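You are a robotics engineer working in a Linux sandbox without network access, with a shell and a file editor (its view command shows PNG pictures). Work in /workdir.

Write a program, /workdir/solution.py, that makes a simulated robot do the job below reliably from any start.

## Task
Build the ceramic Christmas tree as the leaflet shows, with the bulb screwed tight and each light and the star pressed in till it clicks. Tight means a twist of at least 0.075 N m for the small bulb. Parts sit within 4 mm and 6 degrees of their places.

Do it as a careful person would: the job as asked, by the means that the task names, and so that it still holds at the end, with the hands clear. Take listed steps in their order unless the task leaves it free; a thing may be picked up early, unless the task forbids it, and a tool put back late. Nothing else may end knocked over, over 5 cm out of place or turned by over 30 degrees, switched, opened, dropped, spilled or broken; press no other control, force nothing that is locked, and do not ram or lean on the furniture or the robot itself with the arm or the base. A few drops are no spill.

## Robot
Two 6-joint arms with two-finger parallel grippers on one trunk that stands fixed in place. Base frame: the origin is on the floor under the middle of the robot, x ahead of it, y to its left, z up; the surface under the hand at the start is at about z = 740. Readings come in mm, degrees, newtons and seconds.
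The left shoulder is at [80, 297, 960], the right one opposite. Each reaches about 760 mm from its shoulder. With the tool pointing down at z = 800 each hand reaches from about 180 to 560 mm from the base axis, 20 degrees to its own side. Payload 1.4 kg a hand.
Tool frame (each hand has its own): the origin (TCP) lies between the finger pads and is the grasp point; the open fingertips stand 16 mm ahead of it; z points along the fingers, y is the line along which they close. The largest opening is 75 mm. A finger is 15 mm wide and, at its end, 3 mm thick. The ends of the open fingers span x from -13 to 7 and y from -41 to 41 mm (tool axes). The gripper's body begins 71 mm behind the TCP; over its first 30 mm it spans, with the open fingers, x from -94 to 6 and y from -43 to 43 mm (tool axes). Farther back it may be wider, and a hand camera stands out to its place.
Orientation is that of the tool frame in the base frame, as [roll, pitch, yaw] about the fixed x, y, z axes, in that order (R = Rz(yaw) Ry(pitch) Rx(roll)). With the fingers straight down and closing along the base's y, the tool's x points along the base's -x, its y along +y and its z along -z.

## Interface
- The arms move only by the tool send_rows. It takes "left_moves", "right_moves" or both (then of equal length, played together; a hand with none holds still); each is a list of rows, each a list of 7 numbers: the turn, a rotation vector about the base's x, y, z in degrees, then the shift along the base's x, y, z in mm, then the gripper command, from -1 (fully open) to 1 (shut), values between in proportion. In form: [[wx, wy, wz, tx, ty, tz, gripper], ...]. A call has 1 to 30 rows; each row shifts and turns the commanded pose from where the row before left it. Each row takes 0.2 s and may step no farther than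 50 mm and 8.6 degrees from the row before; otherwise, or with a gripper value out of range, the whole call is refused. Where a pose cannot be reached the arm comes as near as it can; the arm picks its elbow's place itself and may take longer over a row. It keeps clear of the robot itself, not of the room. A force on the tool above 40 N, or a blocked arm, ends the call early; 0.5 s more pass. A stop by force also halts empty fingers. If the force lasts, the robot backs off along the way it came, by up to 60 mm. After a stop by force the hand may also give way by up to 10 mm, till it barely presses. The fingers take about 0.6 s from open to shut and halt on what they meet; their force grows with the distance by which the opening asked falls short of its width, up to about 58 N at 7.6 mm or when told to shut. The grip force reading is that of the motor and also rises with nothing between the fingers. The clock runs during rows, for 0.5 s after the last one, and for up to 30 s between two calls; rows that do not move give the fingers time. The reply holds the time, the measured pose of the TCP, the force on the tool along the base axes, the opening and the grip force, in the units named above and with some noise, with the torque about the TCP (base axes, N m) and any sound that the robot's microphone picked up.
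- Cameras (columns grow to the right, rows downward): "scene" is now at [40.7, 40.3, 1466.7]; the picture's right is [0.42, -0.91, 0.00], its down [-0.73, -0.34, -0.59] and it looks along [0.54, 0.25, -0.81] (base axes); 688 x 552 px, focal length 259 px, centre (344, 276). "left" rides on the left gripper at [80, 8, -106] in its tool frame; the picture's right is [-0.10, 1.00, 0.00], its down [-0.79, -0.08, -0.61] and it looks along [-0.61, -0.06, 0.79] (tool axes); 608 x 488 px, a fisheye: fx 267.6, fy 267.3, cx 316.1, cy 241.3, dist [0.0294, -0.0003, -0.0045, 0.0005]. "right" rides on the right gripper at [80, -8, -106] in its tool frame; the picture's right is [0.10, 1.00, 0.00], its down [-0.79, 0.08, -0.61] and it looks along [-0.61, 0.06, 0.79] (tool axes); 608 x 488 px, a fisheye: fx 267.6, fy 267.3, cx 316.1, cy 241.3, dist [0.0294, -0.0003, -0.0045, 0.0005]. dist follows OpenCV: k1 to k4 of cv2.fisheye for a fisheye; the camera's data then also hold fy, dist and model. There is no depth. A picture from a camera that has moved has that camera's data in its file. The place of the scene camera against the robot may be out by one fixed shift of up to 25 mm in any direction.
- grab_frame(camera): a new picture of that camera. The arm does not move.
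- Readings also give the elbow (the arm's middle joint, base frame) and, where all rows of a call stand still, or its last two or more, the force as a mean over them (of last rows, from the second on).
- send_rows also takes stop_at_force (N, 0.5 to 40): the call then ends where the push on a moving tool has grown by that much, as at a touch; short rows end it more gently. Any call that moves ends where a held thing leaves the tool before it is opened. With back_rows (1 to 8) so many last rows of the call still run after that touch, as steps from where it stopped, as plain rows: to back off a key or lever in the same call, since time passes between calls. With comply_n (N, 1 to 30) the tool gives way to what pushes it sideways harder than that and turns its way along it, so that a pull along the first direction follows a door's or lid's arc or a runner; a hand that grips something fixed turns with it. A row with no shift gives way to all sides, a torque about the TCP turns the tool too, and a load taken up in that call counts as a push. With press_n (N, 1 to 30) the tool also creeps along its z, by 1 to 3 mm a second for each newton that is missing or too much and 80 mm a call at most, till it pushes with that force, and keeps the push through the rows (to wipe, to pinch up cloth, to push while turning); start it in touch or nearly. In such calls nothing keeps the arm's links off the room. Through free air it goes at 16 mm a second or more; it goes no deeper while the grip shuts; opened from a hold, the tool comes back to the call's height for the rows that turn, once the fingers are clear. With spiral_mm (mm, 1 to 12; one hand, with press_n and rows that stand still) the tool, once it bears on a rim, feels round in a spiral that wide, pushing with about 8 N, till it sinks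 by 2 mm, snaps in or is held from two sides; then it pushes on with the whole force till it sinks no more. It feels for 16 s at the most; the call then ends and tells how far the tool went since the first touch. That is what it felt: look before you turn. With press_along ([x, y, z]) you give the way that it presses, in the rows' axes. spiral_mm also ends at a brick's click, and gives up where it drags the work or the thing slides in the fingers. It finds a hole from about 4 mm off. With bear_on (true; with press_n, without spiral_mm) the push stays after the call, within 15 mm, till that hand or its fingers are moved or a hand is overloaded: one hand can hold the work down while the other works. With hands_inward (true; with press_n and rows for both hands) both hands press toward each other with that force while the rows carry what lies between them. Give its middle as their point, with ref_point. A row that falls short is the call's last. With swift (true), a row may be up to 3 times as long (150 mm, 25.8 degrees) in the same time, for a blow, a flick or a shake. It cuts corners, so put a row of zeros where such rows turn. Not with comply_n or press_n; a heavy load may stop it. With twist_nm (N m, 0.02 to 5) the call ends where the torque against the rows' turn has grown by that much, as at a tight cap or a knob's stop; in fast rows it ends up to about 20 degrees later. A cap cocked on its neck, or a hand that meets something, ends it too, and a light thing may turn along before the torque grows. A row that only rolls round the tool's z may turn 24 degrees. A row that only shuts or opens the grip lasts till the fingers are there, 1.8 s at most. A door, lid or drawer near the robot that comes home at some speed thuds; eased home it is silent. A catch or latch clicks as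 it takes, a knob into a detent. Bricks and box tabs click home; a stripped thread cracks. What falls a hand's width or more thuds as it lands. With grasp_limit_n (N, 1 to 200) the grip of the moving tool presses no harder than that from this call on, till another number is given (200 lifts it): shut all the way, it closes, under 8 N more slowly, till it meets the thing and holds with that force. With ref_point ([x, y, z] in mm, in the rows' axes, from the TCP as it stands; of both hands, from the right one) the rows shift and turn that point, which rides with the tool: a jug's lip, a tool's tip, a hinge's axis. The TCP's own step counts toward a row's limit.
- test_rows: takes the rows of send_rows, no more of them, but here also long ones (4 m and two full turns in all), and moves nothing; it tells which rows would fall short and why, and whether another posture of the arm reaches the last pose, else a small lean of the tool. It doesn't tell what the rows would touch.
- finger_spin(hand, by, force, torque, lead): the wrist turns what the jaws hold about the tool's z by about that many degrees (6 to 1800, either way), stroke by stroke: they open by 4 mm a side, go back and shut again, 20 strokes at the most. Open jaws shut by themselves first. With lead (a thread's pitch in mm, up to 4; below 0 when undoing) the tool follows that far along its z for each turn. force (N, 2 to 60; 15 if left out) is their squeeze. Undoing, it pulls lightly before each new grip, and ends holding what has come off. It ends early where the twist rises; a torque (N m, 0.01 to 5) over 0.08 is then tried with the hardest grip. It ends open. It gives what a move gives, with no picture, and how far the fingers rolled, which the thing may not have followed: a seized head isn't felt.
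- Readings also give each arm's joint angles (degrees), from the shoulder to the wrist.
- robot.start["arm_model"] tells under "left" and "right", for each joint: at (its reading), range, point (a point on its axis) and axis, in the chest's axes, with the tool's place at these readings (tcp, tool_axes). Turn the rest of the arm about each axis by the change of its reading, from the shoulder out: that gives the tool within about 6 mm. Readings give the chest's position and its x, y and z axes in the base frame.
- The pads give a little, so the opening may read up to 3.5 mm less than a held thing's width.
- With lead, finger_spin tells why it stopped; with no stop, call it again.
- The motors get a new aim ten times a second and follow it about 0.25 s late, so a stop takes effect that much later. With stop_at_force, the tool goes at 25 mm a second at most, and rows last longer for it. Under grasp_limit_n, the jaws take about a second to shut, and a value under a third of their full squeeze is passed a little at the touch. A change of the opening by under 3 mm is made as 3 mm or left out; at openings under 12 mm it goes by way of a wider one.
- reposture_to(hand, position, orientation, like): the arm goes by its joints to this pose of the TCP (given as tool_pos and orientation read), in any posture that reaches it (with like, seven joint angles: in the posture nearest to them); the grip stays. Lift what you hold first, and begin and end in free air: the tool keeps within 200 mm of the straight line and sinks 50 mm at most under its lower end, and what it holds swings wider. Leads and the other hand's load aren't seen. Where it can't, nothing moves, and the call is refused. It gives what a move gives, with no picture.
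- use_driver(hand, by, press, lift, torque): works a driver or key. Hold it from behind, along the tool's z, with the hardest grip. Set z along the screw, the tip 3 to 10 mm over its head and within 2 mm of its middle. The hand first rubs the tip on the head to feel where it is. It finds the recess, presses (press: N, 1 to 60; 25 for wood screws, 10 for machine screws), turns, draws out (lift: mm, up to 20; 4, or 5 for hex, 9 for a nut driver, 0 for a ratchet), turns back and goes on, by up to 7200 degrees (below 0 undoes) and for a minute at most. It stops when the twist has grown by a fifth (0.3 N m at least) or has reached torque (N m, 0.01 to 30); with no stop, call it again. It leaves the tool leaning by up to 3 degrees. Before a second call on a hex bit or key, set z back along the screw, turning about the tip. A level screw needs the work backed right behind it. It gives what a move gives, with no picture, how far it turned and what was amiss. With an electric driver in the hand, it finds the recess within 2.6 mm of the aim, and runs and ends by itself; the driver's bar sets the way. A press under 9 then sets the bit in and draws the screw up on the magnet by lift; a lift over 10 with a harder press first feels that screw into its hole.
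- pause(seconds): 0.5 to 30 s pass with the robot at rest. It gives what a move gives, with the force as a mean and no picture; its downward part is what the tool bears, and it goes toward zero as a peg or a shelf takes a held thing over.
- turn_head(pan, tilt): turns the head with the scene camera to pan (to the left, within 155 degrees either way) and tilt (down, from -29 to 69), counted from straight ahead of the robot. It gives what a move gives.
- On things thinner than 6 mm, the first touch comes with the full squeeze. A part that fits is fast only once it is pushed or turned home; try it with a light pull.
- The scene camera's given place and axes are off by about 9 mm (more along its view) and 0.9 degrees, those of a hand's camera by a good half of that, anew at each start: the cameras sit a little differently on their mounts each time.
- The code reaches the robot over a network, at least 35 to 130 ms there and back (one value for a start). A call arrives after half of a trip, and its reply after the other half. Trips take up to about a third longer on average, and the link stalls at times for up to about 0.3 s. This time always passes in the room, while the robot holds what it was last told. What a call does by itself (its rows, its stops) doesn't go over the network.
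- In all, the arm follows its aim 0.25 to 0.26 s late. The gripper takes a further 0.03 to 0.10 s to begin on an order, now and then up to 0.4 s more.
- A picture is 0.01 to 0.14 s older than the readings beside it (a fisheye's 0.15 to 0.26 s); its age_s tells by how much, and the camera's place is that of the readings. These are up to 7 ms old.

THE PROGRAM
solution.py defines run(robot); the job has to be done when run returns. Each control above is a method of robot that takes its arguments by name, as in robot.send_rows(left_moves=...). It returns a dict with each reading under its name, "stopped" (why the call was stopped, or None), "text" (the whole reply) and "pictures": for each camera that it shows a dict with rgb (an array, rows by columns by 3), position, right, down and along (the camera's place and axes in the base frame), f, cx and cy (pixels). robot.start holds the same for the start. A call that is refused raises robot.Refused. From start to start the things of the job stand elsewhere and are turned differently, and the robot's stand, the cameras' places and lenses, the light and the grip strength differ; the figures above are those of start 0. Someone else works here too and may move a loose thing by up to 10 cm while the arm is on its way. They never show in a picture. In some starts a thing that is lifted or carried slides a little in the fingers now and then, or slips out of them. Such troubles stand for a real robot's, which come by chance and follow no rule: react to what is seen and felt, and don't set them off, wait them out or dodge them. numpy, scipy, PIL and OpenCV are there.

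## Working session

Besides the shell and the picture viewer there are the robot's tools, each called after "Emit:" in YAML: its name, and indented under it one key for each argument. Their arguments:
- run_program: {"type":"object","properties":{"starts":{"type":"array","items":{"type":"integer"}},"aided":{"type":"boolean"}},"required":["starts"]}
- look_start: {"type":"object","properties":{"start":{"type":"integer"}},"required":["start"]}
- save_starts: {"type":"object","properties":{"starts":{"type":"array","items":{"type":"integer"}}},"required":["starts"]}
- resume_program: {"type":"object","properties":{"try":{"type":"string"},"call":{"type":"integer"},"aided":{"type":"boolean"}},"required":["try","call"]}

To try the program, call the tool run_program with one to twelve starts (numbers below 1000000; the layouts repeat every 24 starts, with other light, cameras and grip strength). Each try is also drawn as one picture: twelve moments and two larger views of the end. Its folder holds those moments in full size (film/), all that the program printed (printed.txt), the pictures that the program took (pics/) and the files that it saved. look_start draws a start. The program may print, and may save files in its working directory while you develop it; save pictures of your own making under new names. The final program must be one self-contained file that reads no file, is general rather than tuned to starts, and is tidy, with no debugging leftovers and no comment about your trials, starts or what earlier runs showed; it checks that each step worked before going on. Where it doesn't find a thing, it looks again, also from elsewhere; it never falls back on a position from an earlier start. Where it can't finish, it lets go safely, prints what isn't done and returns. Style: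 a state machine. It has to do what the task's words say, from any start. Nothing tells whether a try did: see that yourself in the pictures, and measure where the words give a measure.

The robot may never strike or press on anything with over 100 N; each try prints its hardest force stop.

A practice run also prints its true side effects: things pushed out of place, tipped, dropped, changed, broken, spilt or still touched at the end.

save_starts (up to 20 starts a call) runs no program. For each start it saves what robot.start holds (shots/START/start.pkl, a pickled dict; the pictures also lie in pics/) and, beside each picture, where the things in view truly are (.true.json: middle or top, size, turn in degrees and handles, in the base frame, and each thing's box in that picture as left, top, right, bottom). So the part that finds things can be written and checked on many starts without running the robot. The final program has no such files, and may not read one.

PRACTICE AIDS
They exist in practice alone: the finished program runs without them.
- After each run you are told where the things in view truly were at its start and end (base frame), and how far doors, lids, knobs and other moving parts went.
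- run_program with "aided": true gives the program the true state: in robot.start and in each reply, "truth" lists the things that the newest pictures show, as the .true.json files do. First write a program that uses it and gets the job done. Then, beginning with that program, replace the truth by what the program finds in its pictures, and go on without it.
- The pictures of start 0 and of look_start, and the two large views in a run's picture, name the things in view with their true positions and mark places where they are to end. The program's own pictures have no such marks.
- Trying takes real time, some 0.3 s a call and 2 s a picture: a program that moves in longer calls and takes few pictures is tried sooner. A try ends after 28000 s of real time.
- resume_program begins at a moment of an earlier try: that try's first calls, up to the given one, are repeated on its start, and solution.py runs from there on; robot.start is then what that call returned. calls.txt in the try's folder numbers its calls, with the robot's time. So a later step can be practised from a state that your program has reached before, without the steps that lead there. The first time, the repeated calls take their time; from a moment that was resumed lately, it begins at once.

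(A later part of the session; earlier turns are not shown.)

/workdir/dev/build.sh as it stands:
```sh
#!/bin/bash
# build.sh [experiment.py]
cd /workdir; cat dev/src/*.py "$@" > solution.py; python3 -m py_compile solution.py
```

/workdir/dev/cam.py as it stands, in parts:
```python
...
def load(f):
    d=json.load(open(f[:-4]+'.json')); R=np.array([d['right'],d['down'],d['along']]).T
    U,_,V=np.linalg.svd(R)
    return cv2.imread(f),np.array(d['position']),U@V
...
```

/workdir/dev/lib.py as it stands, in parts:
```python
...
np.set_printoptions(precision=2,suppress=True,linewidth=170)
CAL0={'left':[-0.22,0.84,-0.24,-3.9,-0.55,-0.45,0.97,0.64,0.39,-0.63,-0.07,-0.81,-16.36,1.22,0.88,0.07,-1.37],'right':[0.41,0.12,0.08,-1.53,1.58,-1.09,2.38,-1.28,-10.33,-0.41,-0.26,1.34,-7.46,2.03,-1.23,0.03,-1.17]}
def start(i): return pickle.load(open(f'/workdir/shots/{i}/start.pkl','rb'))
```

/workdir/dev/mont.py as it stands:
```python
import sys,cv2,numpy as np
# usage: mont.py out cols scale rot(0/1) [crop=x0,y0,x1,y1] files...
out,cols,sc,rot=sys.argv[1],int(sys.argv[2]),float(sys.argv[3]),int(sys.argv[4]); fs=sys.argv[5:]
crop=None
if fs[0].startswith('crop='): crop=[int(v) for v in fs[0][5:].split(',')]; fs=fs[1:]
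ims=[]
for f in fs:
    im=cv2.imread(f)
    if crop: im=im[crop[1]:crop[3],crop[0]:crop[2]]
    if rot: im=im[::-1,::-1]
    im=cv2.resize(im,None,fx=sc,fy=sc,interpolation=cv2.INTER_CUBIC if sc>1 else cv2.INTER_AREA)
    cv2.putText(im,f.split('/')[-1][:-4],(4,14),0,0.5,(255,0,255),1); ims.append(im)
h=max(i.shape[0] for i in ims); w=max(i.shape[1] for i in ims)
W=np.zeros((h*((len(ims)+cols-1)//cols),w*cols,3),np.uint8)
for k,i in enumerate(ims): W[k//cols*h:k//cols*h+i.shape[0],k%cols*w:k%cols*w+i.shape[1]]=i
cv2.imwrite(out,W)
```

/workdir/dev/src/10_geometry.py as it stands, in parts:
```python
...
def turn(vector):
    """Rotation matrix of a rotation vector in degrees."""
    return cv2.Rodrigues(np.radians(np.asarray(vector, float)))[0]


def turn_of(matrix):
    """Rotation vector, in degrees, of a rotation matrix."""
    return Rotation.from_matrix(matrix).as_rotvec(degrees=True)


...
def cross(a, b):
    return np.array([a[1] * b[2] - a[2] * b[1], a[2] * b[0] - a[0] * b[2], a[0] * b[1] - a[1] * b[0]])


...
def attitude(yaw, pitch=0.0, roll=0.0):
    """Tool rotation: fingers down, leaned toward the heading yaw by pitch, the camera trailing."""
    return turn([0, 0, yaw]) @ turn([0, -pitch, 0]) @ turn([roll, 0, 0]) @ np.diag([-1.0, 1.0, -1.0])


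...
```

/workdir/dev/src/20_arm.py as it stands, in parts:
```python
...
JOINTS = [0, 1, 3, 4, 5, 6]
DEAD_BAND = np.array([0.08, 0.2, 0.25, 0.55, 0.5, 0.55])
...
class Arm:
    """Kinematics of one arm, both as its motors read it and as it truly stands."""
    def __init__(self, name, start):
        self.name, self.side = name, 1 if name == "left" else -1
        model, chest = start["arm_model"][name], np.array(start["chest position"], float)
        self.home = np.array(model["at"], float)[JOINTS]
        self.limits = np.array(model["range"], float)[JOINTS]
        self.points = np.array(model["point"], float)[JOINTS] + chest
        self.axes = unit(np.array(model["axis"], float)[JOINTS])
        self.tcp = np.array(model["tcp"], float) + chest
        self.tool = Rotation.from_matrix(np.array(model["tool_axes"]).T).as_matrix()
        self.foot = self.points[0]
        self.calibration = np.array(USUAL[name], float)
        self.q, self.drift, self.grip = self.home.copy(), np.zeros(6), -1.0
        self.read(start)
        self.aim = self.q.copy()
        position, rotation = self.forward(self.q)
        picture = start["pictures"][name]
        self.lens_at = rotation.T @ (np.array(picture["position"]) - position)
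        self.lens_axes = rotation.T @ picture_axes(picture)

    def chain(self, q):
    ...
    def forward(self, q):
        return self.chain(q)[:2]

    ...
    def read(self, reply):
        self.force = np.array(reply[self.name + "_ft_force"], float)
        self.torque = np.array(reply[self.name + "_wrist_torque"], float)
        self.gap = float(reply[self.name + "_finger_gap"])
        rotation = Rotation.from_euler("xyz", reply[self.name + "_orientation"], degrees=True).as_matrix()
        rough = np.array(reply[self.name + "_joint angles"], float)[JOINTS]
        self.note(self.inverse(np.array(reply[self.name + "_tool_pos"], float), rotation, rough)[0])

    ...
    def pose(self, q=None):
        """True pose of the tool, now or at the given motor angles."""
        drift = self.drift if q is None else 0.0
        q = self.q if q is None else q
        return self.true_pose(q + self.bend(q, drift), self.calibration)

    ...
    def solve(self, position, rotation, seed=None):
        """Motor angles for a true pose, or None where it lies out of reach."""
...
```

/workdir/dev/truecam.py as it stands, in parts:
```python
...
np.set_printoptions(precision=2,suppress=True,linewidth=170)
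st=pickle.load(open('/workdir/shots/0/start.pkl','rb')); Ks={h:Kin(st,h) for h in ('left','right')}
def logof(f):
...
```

View /tmp/m.png

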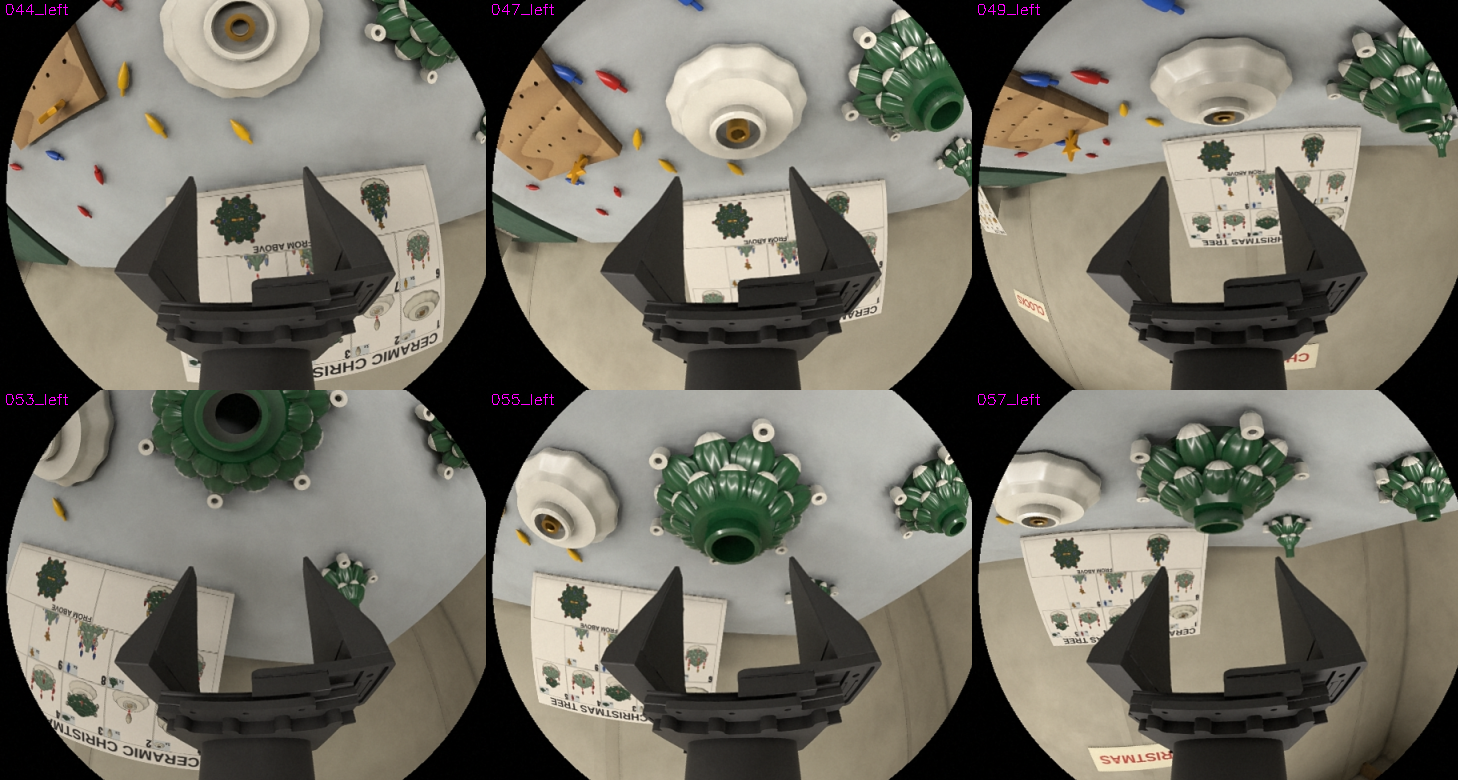

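```bash
cd /workdir && python3 dev/mont.py /tmp/m2.png 3 0.9 0 runs/007_start0/pics/0{05,09,15,28,30,33,35,38,40}_right.png; cat runs/007_start0/printed.txt | head -20; python3 - <<'E'
import pickle
l=pickle.load(open('runs/007_start0/log.pkl','rb'))
print(l[3][1]['text'])
s=pickle.load(open('shots/0/start.pkl','rb'))
print(s['arm_model']['left'])
print(s.keys())
E
```

```text
IK fail left [517. 228. 849.] 93.74944908816369
IK fail left [489. 453. 854.] 96.43184150049575
IK fail left [355. 711. 854.] 76.72119044476914
IK fail left [591. 631. 876.] 37.94605227211164
IK fail left [624. 651. 894.] 95.03603072385444
taken
{'at': [7.34, 1.61, 0.0, 105.36, 72.65, 90.5, 6.8], 'range': [[-148.0, 173.0], [-88.0, 118.0], [0.0, 0.0], [2.0, 175.0], [-88.0, 88.0], [2.0, 178.0], [-118.0, 118.0]], 'point': [[60.0, 300.0, -40.9], [79.8, 297.4, 0.0], [79.8, 297.4, 0.0], [87.2, 296.5, 263.9], [337.0, 264.3, 249.8], [376.7, 259.2, 176.0], [337.7, 264.5, 140.5]], 'axis': [[0.0, 0.0, -1.0], [0.1278, 0.9918, 0.0], [0.0, 0.0, 0.0], [0.1278, 0.9918, 0.0], [0.1278, 0.9918, 0.0], [0.9918, -0.1278, 0.0066], [-0.0077, -0.0077, 0.9999]], 'slides': [False, False, False, False, False, False, False], 'tcp': [294.8, 266.0, 9.1], 'tool_axes': [[-0.9999, 0.0094, -0.0076], [0.0093, 0.9999, 0.0078], [0.0077, 0.0077, -0.9999]]}
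dict_keys(['stopped', 'text', 'time_s', 'left_tool_pos', 'left_orientation', 'left_ft_force', 'left_wrist_torque', 'left_finger_gap', 'left_finger_force', 'left_joint angles', 'left_elbow', 'right_tool_pos', 'right_orientation', 'right_ft_force', 'right_wrist_torque', 'right_finger_gap', 'right_finger_force', 'right_joint angles', 'right_elbow', 'chest position', 'chest axes', 'head pan, tilt', 'pictures', 'arm_model'])
```

View /tmp/m2.png

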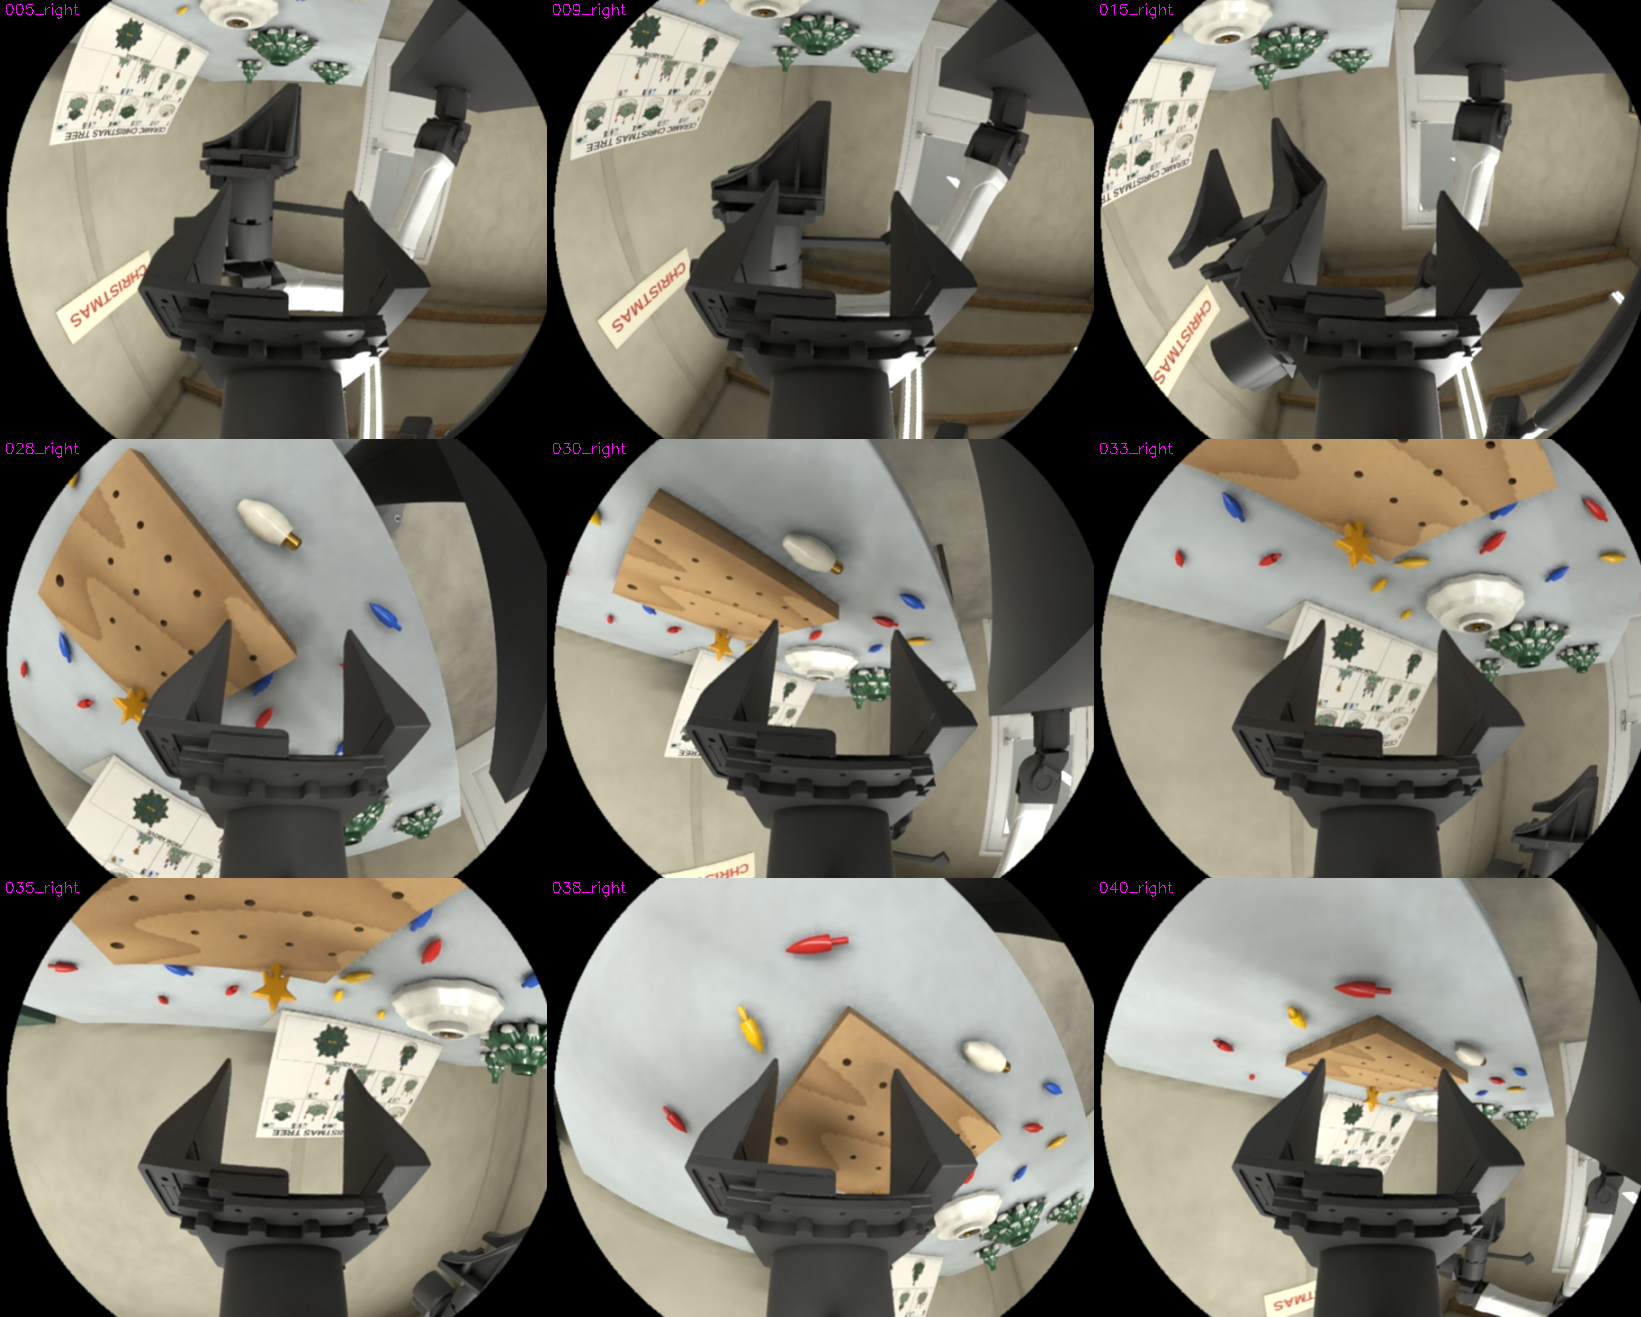

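```bash
cd /workdir && cat > dev/src/30_rig.py <<'E'


# ---------------------------------------------------------------- motion

class Trouble(Exception):
    """A step went wrong in a way that a new attempt may mend."""


class Rig:
    """Both arms and their cameras, driven in true coordinates."""

    def __init__(self, robot):
        self.robot = robot
        self.left, self.right = Arm("left", robot.start), Arm("right", robot.start)
        self.arms = (self.left, self.right)
        self.reply = robot.start

    def take(self, reply):
        self.reply = reply
        for arm in self.arms:
            arm.read(reply)
        return reply

    def play(self, arm, path, still=2, **options):
        """Lead the arm's aim through joint angles, one row each. Returns why it stopped, or None."""
        poses = [arm.forward(q) for q in [arm.aim, *path, *[path[-1] if len(path) else arm.aim] * still]]
        rows = [[*map(float, turn_of(b[1] @ a[1].T)), *map(float, b[0] - a[0]), arm.grip]
                for a, b in zip(poses, poses[1:])]
        for first in range(0, len(rows), 30):
            reply = self.take(self.robot.send_rows(**{arm.name + "_moves": rows[first:first + 30]}, **options))
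            if reply["stopped"]:
                arm.aim, arm.slack = arm.q.copy(), np.zeros(6)
                return reply["stopped"]
        if len(path):
            arm.aim = np.array(path[-1])
        return None

    def steps(self, arm, a, b, speed):
        """Joint angles from a to b, in steps of at most speed mm."""
        count = 1
        while True:
            path = [a + (b - a) * k / count for k in range(count + 1)]
            poses = [arm.forward(q) for q in path]
            worst = max(max(np.linalg.norm(u[0] - v[0]) / speed,
                            np.linalg.norm(turn_of(u[1] @ v[1].T)) / min(8.0, speed / 3))
                        for u, v in zip(poses, poses[1:]))
            if worst <= 1:
                return path[1:]
            count = max(count + 1, int(count * worst))

    def follow(self, arm, angles, speed=35.0, **options):
        """Bring the motors through the given angles, aiming past each by the joints' dead band."""
        path, last, aim = [], arm.q, arm.aim
        lag = np.clip(arm.aim - arm.q - DEAD_BAND * arm.slack, -2, 2)
        for q in angles:
            arm.slack = np.where(np.abs(q - last) > 0.015, np.sign(q - last), arm.slack)
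            goal = q + lag + DEAD_BAND * arm.slack
            path += self.steps(arm, aim, goal, speed)
            last, aim = q, goal
        return self.play(arm, path, **options)

    def line(self, arm, position, rotation, q=None):
        """Motor angles along the straight way to a true pose, or None."""
        q = arm.q if q is None else q
        start, facing = arm.pose(q)
        swing = turn_of(rotation @ facing.T)
        count = int(1 + max(np.linalg.norm(position - start) / 25, np.linalg.norm(swing) / 6))
        angles = []
        for k in np.arange(1, count + 1) / count:
            q = arm.solve(start + (position - start) * k, turn(swing * k) @ facing, q)
            if q is None:
                return None
            angles.append(q)
        return angles

    def move(self, arm, position, rotation, speed=30.0, **options):
        angles = self.line(arm, np.asarray(position, float), rotation)
        if angles is None:
            raise Trouble("out of reach")
        return self.follow(arm, angles, speed, **options)

    def nudge(self, arm, shift, point=(0, 0, 0), **options):
        """Shift a point of the tool by a few millimetres with the three big joints alone."""
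        at, facing, points, axes = arm.chain(arm.q)
        jac = np.radians(np.cross(axes, at + facing @ point - points).T)
        step = np.r_[np.linalg.solve(jac[:, :3], shift), 0, 0, 0]
        return self.follow(arm, [arm.q + step], 10.0, **options)

    def settle(self, arm, goal, point=(0, 0, 0), within=0.3, rounds=4):
        """Bring a point of the tool exactly to a goal."""
        for _ in range(rounds):
            position, rotation = arm.pose()
            miss = goal - position - rotation @ point
            if np.linalg.norm(miss) < within:
                break
            self.nudge(arm, miss, point)

    def jaws(self, arm, gap, force=200.0, still=3):
        """Open or shut the fingers to a gap, pressing no harder than force."""
        arm.grip = float(np.clip(1 - gap / 37.5, -1, 1))
        self.play(arm, [], still=still, grasp_limit_n=force)
        return arm.gap
E
python3 - <<'E'
import re
p='/workdir/dev/src/20_arm.py'; s=open(p).read()
s=s.replace("        self.aim = self.q.copy()\n","        self.aim, self.slack = self.q.copy(), np.zeros(6)\n")
open(p,'w').write(s)
import pickle
st=pickle.load(open('/workdir/shots/0/start.pkl','rb'))
keep={k:v for k,v in st.items() if k not in('pictures','text')}
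keep['pictures']={c:{a:(list(map(float,b)) if hasattr(b,'__len__') and not isinstance(b,str) else b) for a,b in p.items() if a!='rgb'} for c,p in st['pictures'].items()}
open('/workdir/dev/xhead.py','w').write('''

import pickle
np.set_printoptions(precision=2,suppress=True,linewidth=170)
START0='''+repr(keep)+'''
CAL0={'left':[-0.22,0.84,-0.24,-3.9,-0.55,-0.45,0.97,0.64,0.39,-0.63,-0.07,-0.81,-16.36,1.22,0.88,0.07,-1.37],'right':[0.41,0.12,0.08,-1.53,1.58,-1.09,2.38,-1.28,-10.33,-0.41,-0.26,1.34,-7.46,2.03,-1.23,0.03,-1.17]}
''')
E
cat > dev/xlib.py <<'E'
class Shim:
    def __init__(s,robot):
        s.r=robot; s.start=robot.start if 'arm_model' in robot.start and robot.start['time_s']==0 else START0; s.Refused=robot.Refused
    def __getattr__(s,k): return getattr(s.r,k)
class XRig(Rig):
    def __init__(s,robot,grips=(-1,-1)):
        s.log=[]; Rig.__init__(s,Shim(robot))
        for a,g in zip(s.arms,grips):
            a.calibration=np.array(CAL0[a.name]); a.grip=g
            if 'left_tool_pos' in robot.start:
                a.q=np.array(robot.start[a.name+'_joint angles'])[JOINTS]; a.read(robot.start); a.aim=a.q.copy()
    def take(s,r):
        Rig.take(s,r); s.log.append(dict(r={k:v for k,v in r.items() if k!='pictures'},q=[a.q.copy() for a in s.arms],drift=[a.drift.copy() for a in s.arms]))
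        if r['stopped']: print('  STOP',r['stopped'])
        t=[l for l in r['text'].split('\n') if not l.startswith(('left_','right_','chest','head','time_s'))]
        t=' | '.join(t)
        if t.strip() not in('taken',''): print('  TEXT',t[:300])
        return r
    def play(s,arm,path,still=2,**o):
        r=Rig.play(s,arm,path,still,**o); s.log[-1]['aim']=[a.aim.copy() for a in s.arms]; return r
    def grab(s,arm,tag='',names=()):
        n=arm if isinstance(arm,str) else arm.name
        r=s.robot.grab_frame(camera=n)
        s.log.append(dict(pic=n,tag=tag,q=[a.q.copy() for a in s.arms],drift=[a.drift.copy() for a in s.arms],pose=[a.pose() for a in s.arms],truth=r.get('truth')))
        T=r.get('truth') or []
        if isinstance(T,dict): T=T.get('things',[])
        s.truth=T
        for t in T:
            for nm,at in names:
                if nm in t['name'] and np.linalg.norm(np.array(t['centre'])-at)<60: print('  TRUTH',tag,t['name'],t['centre'],t['yaw'],t['tilt'])
        return r['pictures'][n]
    def show(s,arm,tag=''):
        p,R=arm.pose(); print(tag,'#%d'%len(s.log),arm.name[0],p,'z',R[:,2],'lag',arm.aim-arm.q,'F',arm.force,'gap',arm.gap,s.reply[arm.name+'_finger_force'])
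    def goto(s,arm,p,R,speed=35,**o):
        q=arm.solve(np.array(p,float),R)
        if q is None: q=arm.solve(np.array(p,float),R,arm.home)
        if q is None: raise Trouble('ik %s'%(p,))
        return s.follow(arm,[q],speed,**o)
    def save(s): pickle.dump(s.log,open('log.pkl','wb'))
def run(robot):
    x=XRig(robot,GRIPS)
    try: experiment(x,x.left,x.right)
    finally: x.save()
GRIPS=(-1,-1)
E
cat > dev/x.sh <<'E'
#!/bin/bash
cd /workdir; dev/build.sh dev/xhead.py dev/xlib.py "$@"
E
chmod +x dev/x.sh; mkdir -p dev/ex
cat > dev/ex/e1.py <<'E'
def experiment(x,L,R):
    # stiffness and stops: shut fingers on the bare table
    x.jaws(L,0)
    for P,A in (([300,380,0],attitude(20,0)),([330,370,0],attitude(20,30))):
        P=np.array(P,float); tip=np.array([0,0,16.])
        x.goto(L,P+[0,0,840]-A@tip,A); x.show(L,'above')
        x.move(L,P+[0,0,752]-A@tip,A,15); x.show(L,'near')
        x.settle(L,P+[0,0,748],tip); x.show(L,'settled')
        q0=L.q.copy(); a0=L.aim.copy()
        for k in range(1,11):
            q=L.solve(P+[0,0,748-2*k]-A@tip,A)-L.solve(P+[0,0,748]-A@tip,A)
            if x.play(L,[a0+q],still=3): break
            x.show(L,'press %d'%(748-2*k))
        x.play(L,x.steps(L,L.aim,a0,5),still=3); x.show(L,'back')
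        x.move(L,P+[0,0,760]-A@tip,A,15); x.show(L,'up')
        x.move(L,P+[0,0,720]-A@tip,A,5,stop_at_force=6); x.show(L,'stop6')
        x.play(L,[],still=3); x.show(L,'still')
        q=L.solve(L.pose()[0]+[0,0,15],L.pose()[1]); x.play(L,[q],still=3); x.show(L,'up15')
        x.move(L,P+[0,0,748]-A@tip,A,15); x.show(L,'near')
        x.play(L,[],still=10,press_n=15,press_along=[0,0,-1]); x.show(L,'press15')
        x.play(L,[],still=3); x.show(L,'still')
        q=L.solve(L.pose()[0]+[0,0,15],L.pose()[1]); L.aim=L.q.copy(); x.play(L,[q],still=3); x.show(L,'up15')
        x.move(L,P+[0,0,800]-A@tip,A,15)
E
dev/x.sh dev/ex/e1.py
```

```text
(no output)
```

Emit:
run_program:
  starts: [0]
  aided: true

```text
start 0: the program ran to its end; ended at 76 s after 50 calls; force stops 2, the hardest at 56 N; side effects: none; picture: runs/008_start0/film.png
truly, at the start (base frame, mm): tree base middle [464.0, 243.0, 763.0], turned -87.0 degrees; large tree tier middle [435.0, 441.0, 776.0], turned -180.0 degrees; middle tree tier middle [317.0, 671.0, 773.0], turned 151.0 degrees; small tree tier middle [595.0, 642.0, 781.0], turned -55.0 degrees; small bulb middle [274.0, -16.0, 751.0], turned -138.0 degrees; red peg light middle [292.0, -171.0, 746.0], turned -46.0 degrees; red peg light middle [588.0, -11.0, 746.0], turned -21.0 degrees; red peg light middle [282.0, 133.0, 746.0], turned -61.0 degrees; red peg light middle [391.0, 132.0, 746.0], turned -155.0 degrees; red peg light middle [507.0, -215.0, 746.0], turned 58.0 degrees; yellow peg light middle [264.0, 220.0, 746.0], turned -22.0 degrees; yellow peg light middle [577.0, 218.0, 746.0], turned -156.0 degrees; yellow peg light middle [478.0, 112.0, 746.0], turned 149.0 degrees; yellow peg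 light middle [368.0, -179.0, 746.0], turned 52.0 degrees; yellow peg light middle [543.0, 124.0, 746.0], turned -164.0 degrees; blue peg light middle [340.0, 228.0, 746.0], turned -150.0 degrees
truly, at the end (base frame, mm): tree base middle [464.0, 243.0, 763.0], turned -87.0 degrees; large tree tier middle [471.0, 476.0, 776.0], turned 173.0 degrees; middle tree tier middle [317.0, 671.0, 773.0], turned 151.0 degrees; small tree tier middle [595.0, 642.0, 781.0], turned -55.0 degrees; small bulb middle [274.0, -16.0, 751.0], turned -138.0 degrees; red peg light middle [292.0, -171.0, 746.0], turned -46.0 degrees; red peg light middle [588.0, -11.0, 746.0], turned -21.0 degrees; red peg light middle [282.0, 133.0, 746.0], turned -61.0 degrees; red peg light middle [391.0, 132.0, 746.0], turned -155.0 degrees; red peg light middle [507.0, -215.0, 746.0], turned 58.0 degrees; yellow peg light middle [264.0, 220.0, 746.0], turned -22.0 degrees; yellow peg light middle [577.0, 218.0, 746.0], turned -156.0 degrees; yellow peg light middle [478.0, 112.0, 746.0], turned 149.0 degrees; yellow peg light middle [368.0, -179.0, 746.0], turned 52.0 degrees; yellow peg light middle [543.0, 124.0, 746.0], turned -164.0 degrees; blue peg light middle [340.0, 228.0, 746.0], turned -150.0 degrees
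  0.17 -0.87] lag [-0.31 -1.21  0.94 -1.07 -0.65 -0.62] F [ 0.5 -0.1 -1. ] gap 0.0 0.0
  STOP stopped in row 6 (left hand): the force on the tool changed by as much as was asked; the commanded pose now lies on the row's line, as far along as the tool got
  TEXT left joints allow a turn about the tool's z of: [130.0, -120.0] | stops so far: 1, the hardest at 51 N | stopped in row 6 (left hand): the force on the tool changed by as much as was asked; the commanded pose now lies on the row's line, as far along as the tool got
stop6 #43 l [319.45 366.45 756.89] z [ 0.46  0.17 -0.87] lag [0. 0. 0. 0. 0. 0.] F [-3.7 -1.8  9.2] gap 0.0 0.0
  TEXT left joints allow a turn about the tool's z of: [130.0, -120.0] | stops so far: 1, the hardest at 51 N
still #44 l [319.35 366.45 756.89] z [ 0.46  0.17 -0.87] lag [ 0.01  0.01 -0.02  0.01  0.    0.  ] F [-3.2 -1.2  8.8] gap 0.0 0.1
  TEXT left joints allow a turn about the tool's z of: [130.0, -120.0] | stops so far: 1, the hardest at 51 N
up15 #45 l [319.59 366.53 770.71] z [ 0.46  0.17 -0.87] lag [ 0.07 -0.32 -0.17  0.63  0.01 -0.02] F [-0.1 -0.3 -1.3] gap 0.0 0.1
  TEXT left joints allow a turn about the tool's z of: [130.0, -120.0] | stops so far: 1, the hardest at 51 N
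near #46 l [320.05 366.34 761.42] z [ 0.46  0.17 -0.87] lag [-0.18  0.02  0.03 -0.56 -0.65  0.03] F [-1.4  0.   1.1] gap 0.0 0.0
  STOP stopped in row 3 (left hand): the force on the tool passed its limit at 56 N (the readings are from after the stop); the commanded pose is now the measured one
  TEXT left joints allow a turn about the tool's z of: [130.0, -120.0] | stops so far: 2, the hardest at 56 N | stopped in row 3 (left hand): the force on the tool passed its limit at 56 N (the readings are from after the stop); the commanded pose is now the measured one
press15 #47 l [318.61 365.87 757.06] z [ 0.45  0.17 -0.87] lag [0. 0. 0. 0. 0. 0.] F [-1.9 -0.5  4.1] gap 0.0 0.1
  TEXT left joints allow a turn about the tool's z of: [130.0, -120.0] | stops so far: 2, the hardest at 56 N
still #48 l [318.76 365.77 758.65] z [ 0.46  0.17 -0.87] lag [ 0.01  0.5  -0.22  0.04  0.06  0.02] F [ 1.   0.2 -1.3] gap 0.0 0.0
  TEXT left joints allow a turn about the tool's z of: [130.0, -120.0] | stops so far: 2, the hardest at 56 N
up15 #49 l [317.92 365.34 773.22] z [ 0.46  0.17 -0.87] lag [ 0.03  0.03 -0.21  0.13  0.01  0.03] F [ 0.5  0.7 -1.4] gap 0.0 0.0
  TEXT left joints allow a turn about the tool's z of: [130.0, -110.0] | stops so far: 2, the hardest at 56 N
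```

```bash
cd /workdir && grep -v "TEXT left joints" runs/008_start0/printed.txt | cut -c1-210; python3 - <<'E'
import pickle
l=pickle.load(open('runs/008_start0/log.pkl','rb'))
print(l[20]['r']['text'][:1500]); print(l[20]['r'].keys())
E
```

```text
above #2 l [299.35 380.21 855.31] z [ 0.  0. -1.] lag [-0.03  0.26 -0.01 -0.3   0.21 -0.46] F [-0.4  0.1 -0.5] gap 0.0 45.6
near #3 l [298.57 379.02 767.95] z [-0.   -0.01 -1.  ] lag [ 0.11  0.39 -0.28 -0.27 -0.44  0.43] F [ 0.5 -0.2  0.2] gap 0.0 44.5
settled #7 l [302.42 380.6  764.47] z [ 0.   -0.01 -1.  ] lag [ 0.2  -0.17 -0.27  0.13 -0.35  0.43] F [-0.4  1.3 -1.5] gap 0.0 44.4
press 746 #8 l [302.52 380.5  764.37] z [ 0.   -0.01 -1.  ] lag [ 0.17  0.15 -0.18 -0.29 -0.35  0.4 ] F [ 0.2  1.2 -0.5] gap 0.0 44.4
press 744 #9 l [303.73 380.58 763.63] z [ 0.   -0.01 -1.  ] lag [ 0.12  0.34 -0.04 -0.43 -0.35  0.34] F [-1.6  1.1  0.2] gap 0.0 44.5
press 742 #10 l [304.44 380.56 761.55] z [ 0.01 -0.01 -1.  ] lag [ 0.06  0.31  0.03 -0.36 -0.36  0.38] F [-0.4  0.   0.4] gap 0.0 44.7
press 740 #11 l [304.46 380.45 759.84] z [ 0.01 -0.01 -1.  ] lag [ 0.04  0.37  0.03 -0.42 -0.36  0.36] F [-0.2  0.8  0.5] gap 0.0 44.6
press 738 #12 l [303.94 380.43 757.1 ] z [ 0.   -0.01 -1.  ] lag [ 0.12  0.25 -0.03 -0.34 -0.35  0.35] F [-0.2 -1.1  1.1] gap 0.0 44.8
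press 736 #13 l [303.75 380.1  755.76] z [ 0.   -0.01 -1.  ] lag [ 0.06  0.34  0.02 -0.59 -0.35  0.39] F [-0.6 -0.2  4.6] gap 0.0 45.2
press 734 #14 l [303.55 380.   755.43] z [ 0.   -0.01 -1.  ] lag [ 0.06  0.6   0.12 -1.04 -0.35  0.38] F [-0.1  0.7 10.6] gap 0.0 44.7
press 732 #15 l [303.45 379.9  755.23] z [ 0.   -0.01 -1.  ] lag [ 0.04  0.95  0.13 -1.4  -0.34  0.37] F [ 0.4  0.9 16.1] gap 0.0 44.6
press 730 #16 l [303.64 379.99 754.59] z [-0.   -0.01 -1.  ] lag [ 0.04  0.98  0.48 -2.1  -0.43  0.37] F [ 0.7  1.1 23. ] gap 0.0 44.4
press 728 #17 l [302.22 379.59 754.22] z [-0.01 -0.01 -1.  ] lag [ 0.08  1.13  0.67 -2.93 -0.39  0.31] F [ 1.2  0.6 27.5] gap 0.0 44.9
back #18 l [305.19 380.67 764.69] z [ 0.01 -0.   -1.  ] lag [ 0.12 -0.12 -0.16  0.45 -0.37  0.35] F [ 0.   0.3 -1.2] gap 0.0 44.8
up #19 l [292.78 378.23 776.  ] z [-0.03 -0.01 -1.  ] lag [ 0.22 -0.3   0.19  0.15  0.52 -0.51] F [ 0.9  0.5 -0.5] gap 0.0 44.3
  STOP stopped in row 8 (left hand): the force on the tool changed by as much as was asked; the commanded pose now lies on the row's line, as far along as the tool got
stop6 #20 l [296.93 378.55 756.43] z [-0.01 -0.   -1.  ] lag [0. 0. 0. 0. 0. 0.] F [0.9 0.6 1.3] gap 0.0 44.4
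still #21 l [297.08 378.75 756.36] z [-0.01 -0.   -1.  ] lag [ 0.04  0.04 -0.06  0.13  0.09  0.04] F [-0.3  0.2 -0.3] gap 0.0 44.4
up15 #22 l [300.34 380.02 770.93] z [ 0.01  0.   -1.  ] lag [ 0.07  0.29 -0.34  1.19  0.02  0.03] F [ 0.6  0.3 -0.2] gap 0.0 44.1
near #23 l [300.92 380.06 764.85] z [-0. -0. -1.] lag [ 0.18  0.43 -0.22  0.28  0.48  0.12] F [-0.9  0.   0.8] gap 0.0 44.2
press15 #24 l [299.76 379.44 755.39] z [-0.01 -0.   -1.  ] lag [ 0.04 -1.33 -0.46  1.87  0.42 -0.02] F [ 2.   1.5 16.8] gap 0.0 44.0
still #25 l [299.76 379.44 755.39] z [-0.01 -0.   -1.  ] lag [ 0.04 -1.33 -0.46  1.87  0.42 -0.02] F [ 2.4  0.3 17.3] gap 0.0 44.7
up15 #26 l [301.96 380.39 764.34] z [ 0.01  0.   -1.  ] lag [ 0.07 -0.73 -0.56  2.13 -0.04 -0.09] F [-0.9  0.6 -1.3] gap 0.0 44.6
above #28 l [321.27 366.82 851.23] z [ 0.47  0.17 -0.87] lag [ 0.12 -0.71 -0.84  1.75  0.57  0.16] F [ 1.3  0.2 -0.8] gap 0.0 44.0
near #29 l [324.7  367.52 763.37] z [ 0.47  0.17 -0.87] lag [ 0.07 -1.34 -0.37  2.    0.69  0.13] F [ 0.  -0.2  0.4] gap 0.0 44.7
settled #33 l [325.36 367.65 763.  ] z [ 0.49  0.17 -0.86] lag [ 0.17 -1.64 -0.59  2.45  0.62  0.01] F [ 0.3  0.  -0.9] gap 0.0 44.6
press 746 #34 l [326.51 368.13 763.09] z [ 0.49  0.18 -0.85] lag [ 0.17 -1.17 -0.61  2.38  0.53 -0.05] F [-0.1  0.5  0.8] gap 0.0 44.6
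press 744 #35 l [326.58 368.22 761.05] z [ 0.49  0.17 -0.85] lag [ 0.25 -1.21 -0.5   2.22  0.58  0.02] F [0.3 0.3 0.7] gap 0.0 44.1
press 742 #36 l [326.63 368.14 758.96] z [ 0.49  0.18 -0.85] lag [ 0.16 -1.24 -0.59  2.43  0.52 -0.06] F [0.1 0.4 0.4] gap 0.0 45.0
press 740 #37 l [325.54 368.16 756.93] z [ 0.49  0.18 -0.85] lag [ 0.22 -1.12 -0.76  2.38  0.61  0.08] F [-2.2 -0.5  4.6] gap 0.0 44.3
press 738 #38 l [325.66 368.04 755.89] z [ 0.49  0.18 -0.85] lag [ 0.14 -0.86 -0.6   1.86  0.53  0.09] F [-11.   -2.8  26.5] gap 0.0 44.2
press 736 #39 l [324.32 368.23 754.48] z [ 0.49  0.18 -0.86] lag [ 0.21 -0.55 -0.58  1.2   0.41 -0.05] F [-13.9  -3.   34.1] gap 0.0 44.7
  STOP stopped in row 3 (left hand): the force on the tool passed its limit at 51 N (the readings are from after the stop); the commanded pose is now the measured one
back #41 l [324.24 367.25 765.74] z [ 0.47  0.17 -0.87] lag [-0.14 -0.95  0.54 -0.76  0.14  0.  ] F [-0.6 -0.3 -0.5] gap 0.0 0.0
up #42 l [320.17 366.84 773.02] z [ 0.46  0.17 -0.87] lag [-0.31 -1.21  0.94 -1.07 -0.65 -0.62] F [ 0.5 -0.1 -1. ] gap 0.0 0.0
  STOP stopped in row 6 (left hand): the force on the tool changed by as much as was asked; the commanded pose now lies on the row's line, as far along as the tool got
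stop6 #43 l [319.45 366.45 756.89] z [ 0.46  0.17 -0.87] lag [0. 0. 0. 0. 0. 0.] F [-3.7 -1.8  9.2] gap 0.0 0.0
still #44 l [319.35 366.45 756.89] z [ 0.46  0.17 -0.87] lag [ 0.01  0.01 -0.02  0.01  0.    0.  ] F [-3.2 -1.2  8.8] gap 0.0 0.1
up15 #45 l [319.59 366.53 770.71] z [ 0.46  0.17 -0.87] lag [ 0.07 -0.32 -0.17  0.63  0.01 -0.02] F [-0.1 -0.3 -1.3] gap 0.0 0.1
near #46 l [320.05 366.34 761.42] z [ 0.46  0.17 -0.87] lag [-0.18  0.02  0.03 -0.56 -0.65  0.03] F [-1.4  0.   1.1] gap 0.0 0.0
  STOP stopped in row 3 (left hand): the force on the tool passed its limit at 56 N (the readings are from after the stop); the commanded pose is now the measured one
press15 #47 l [318.61 365.87 757.06] z [ 0.45  0.17 -0.87] lag [0. 0. 0. 0. 0. 0.] F [-1.9 -0.5  4.1] gap 0.0 0.1
still #48 l [318.76 365.77 758.65] z [ 0.46  0.17 -0.87] lag [ 0.01  0.5  -0.22  0.04  0.06  0.02] F [ 1.   0.2 -1.3] gap 0.0 0.0
up15 #49 l [317.92 365.34 773.22] z [ 0.46  0.17 -0.87] lag [ 0.03  0.03 -0.21  0.13  0.01  0.03] F [ 0.5  0.7 -1.4] gap 0.0 0.0
time_s: 32.3
left_tool_pos: [296.4, 373.3, 757.6]
left_orientation: [178.9, -4.8, -160.0]
left_ft_force: [-0.3, 0.2, -0.3]
left_mean force: [0.43, 0.56, 0.12]
left_wrist_torque: [0.0, 0.01, -0.01]
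left_finger_gap: 0.0
left_finger_force: 44.4
left_joint angles: [-17.2, 30.0, 0.0, 124.5, 30.4, 90.9, 2.8]
left_elbow: [204.9, 345.1, 1188.9]
right_tool_pos: [303.0, -380.8, 967.4]
right_orientation: [-179.6, -0.7, 179.4]
right_ft_force: [1.1, -0.3, 0.1]
right_mean force: [0.27, -0.1, 0.08]
right_wrist_torque: [0.0, 0.01, 0.04]
right_finger_gap: 74.9
right_finger_force: 0.0
right_joint angles: [-15.6, 6.2, 0.0, 101.0, 73.3, 90.5, -14.9]
right_elbow: [107.1, -313.0, 1222.1]
left joints allow a turn about the tool's z of: [130.0, -120.0]
chest position: [-0.0, -0.0, 960.0]
chest axes: [[1.0, 0.0, 0.0], [0.0, 1.0, 0.0], [0.0, 0.0, 1.0]]
head pan, tilt: [24.9, 53.8]
dict_keys(['stopped', 'text', 'time_s', 'left_tool_pos', 'left_orientation', 'left_ft_force', 'left_mean force', 'left_wrist_torque', 'left_finger_gap', 'left_finger_force', 'left_joint angles', 'left_elbow', 'right_tool_pos', 'right_orientation', 'right_ft_force', 'right_mean force', 'right_wrist_torque', 'right_finger_gap', 'right_finger_force', 'right_joint angles', 'right_elbow', "left joints allow a turn about the tool's z of", 'chest position', 'chest axes', 'head pan, tilt', 'truth'])
```

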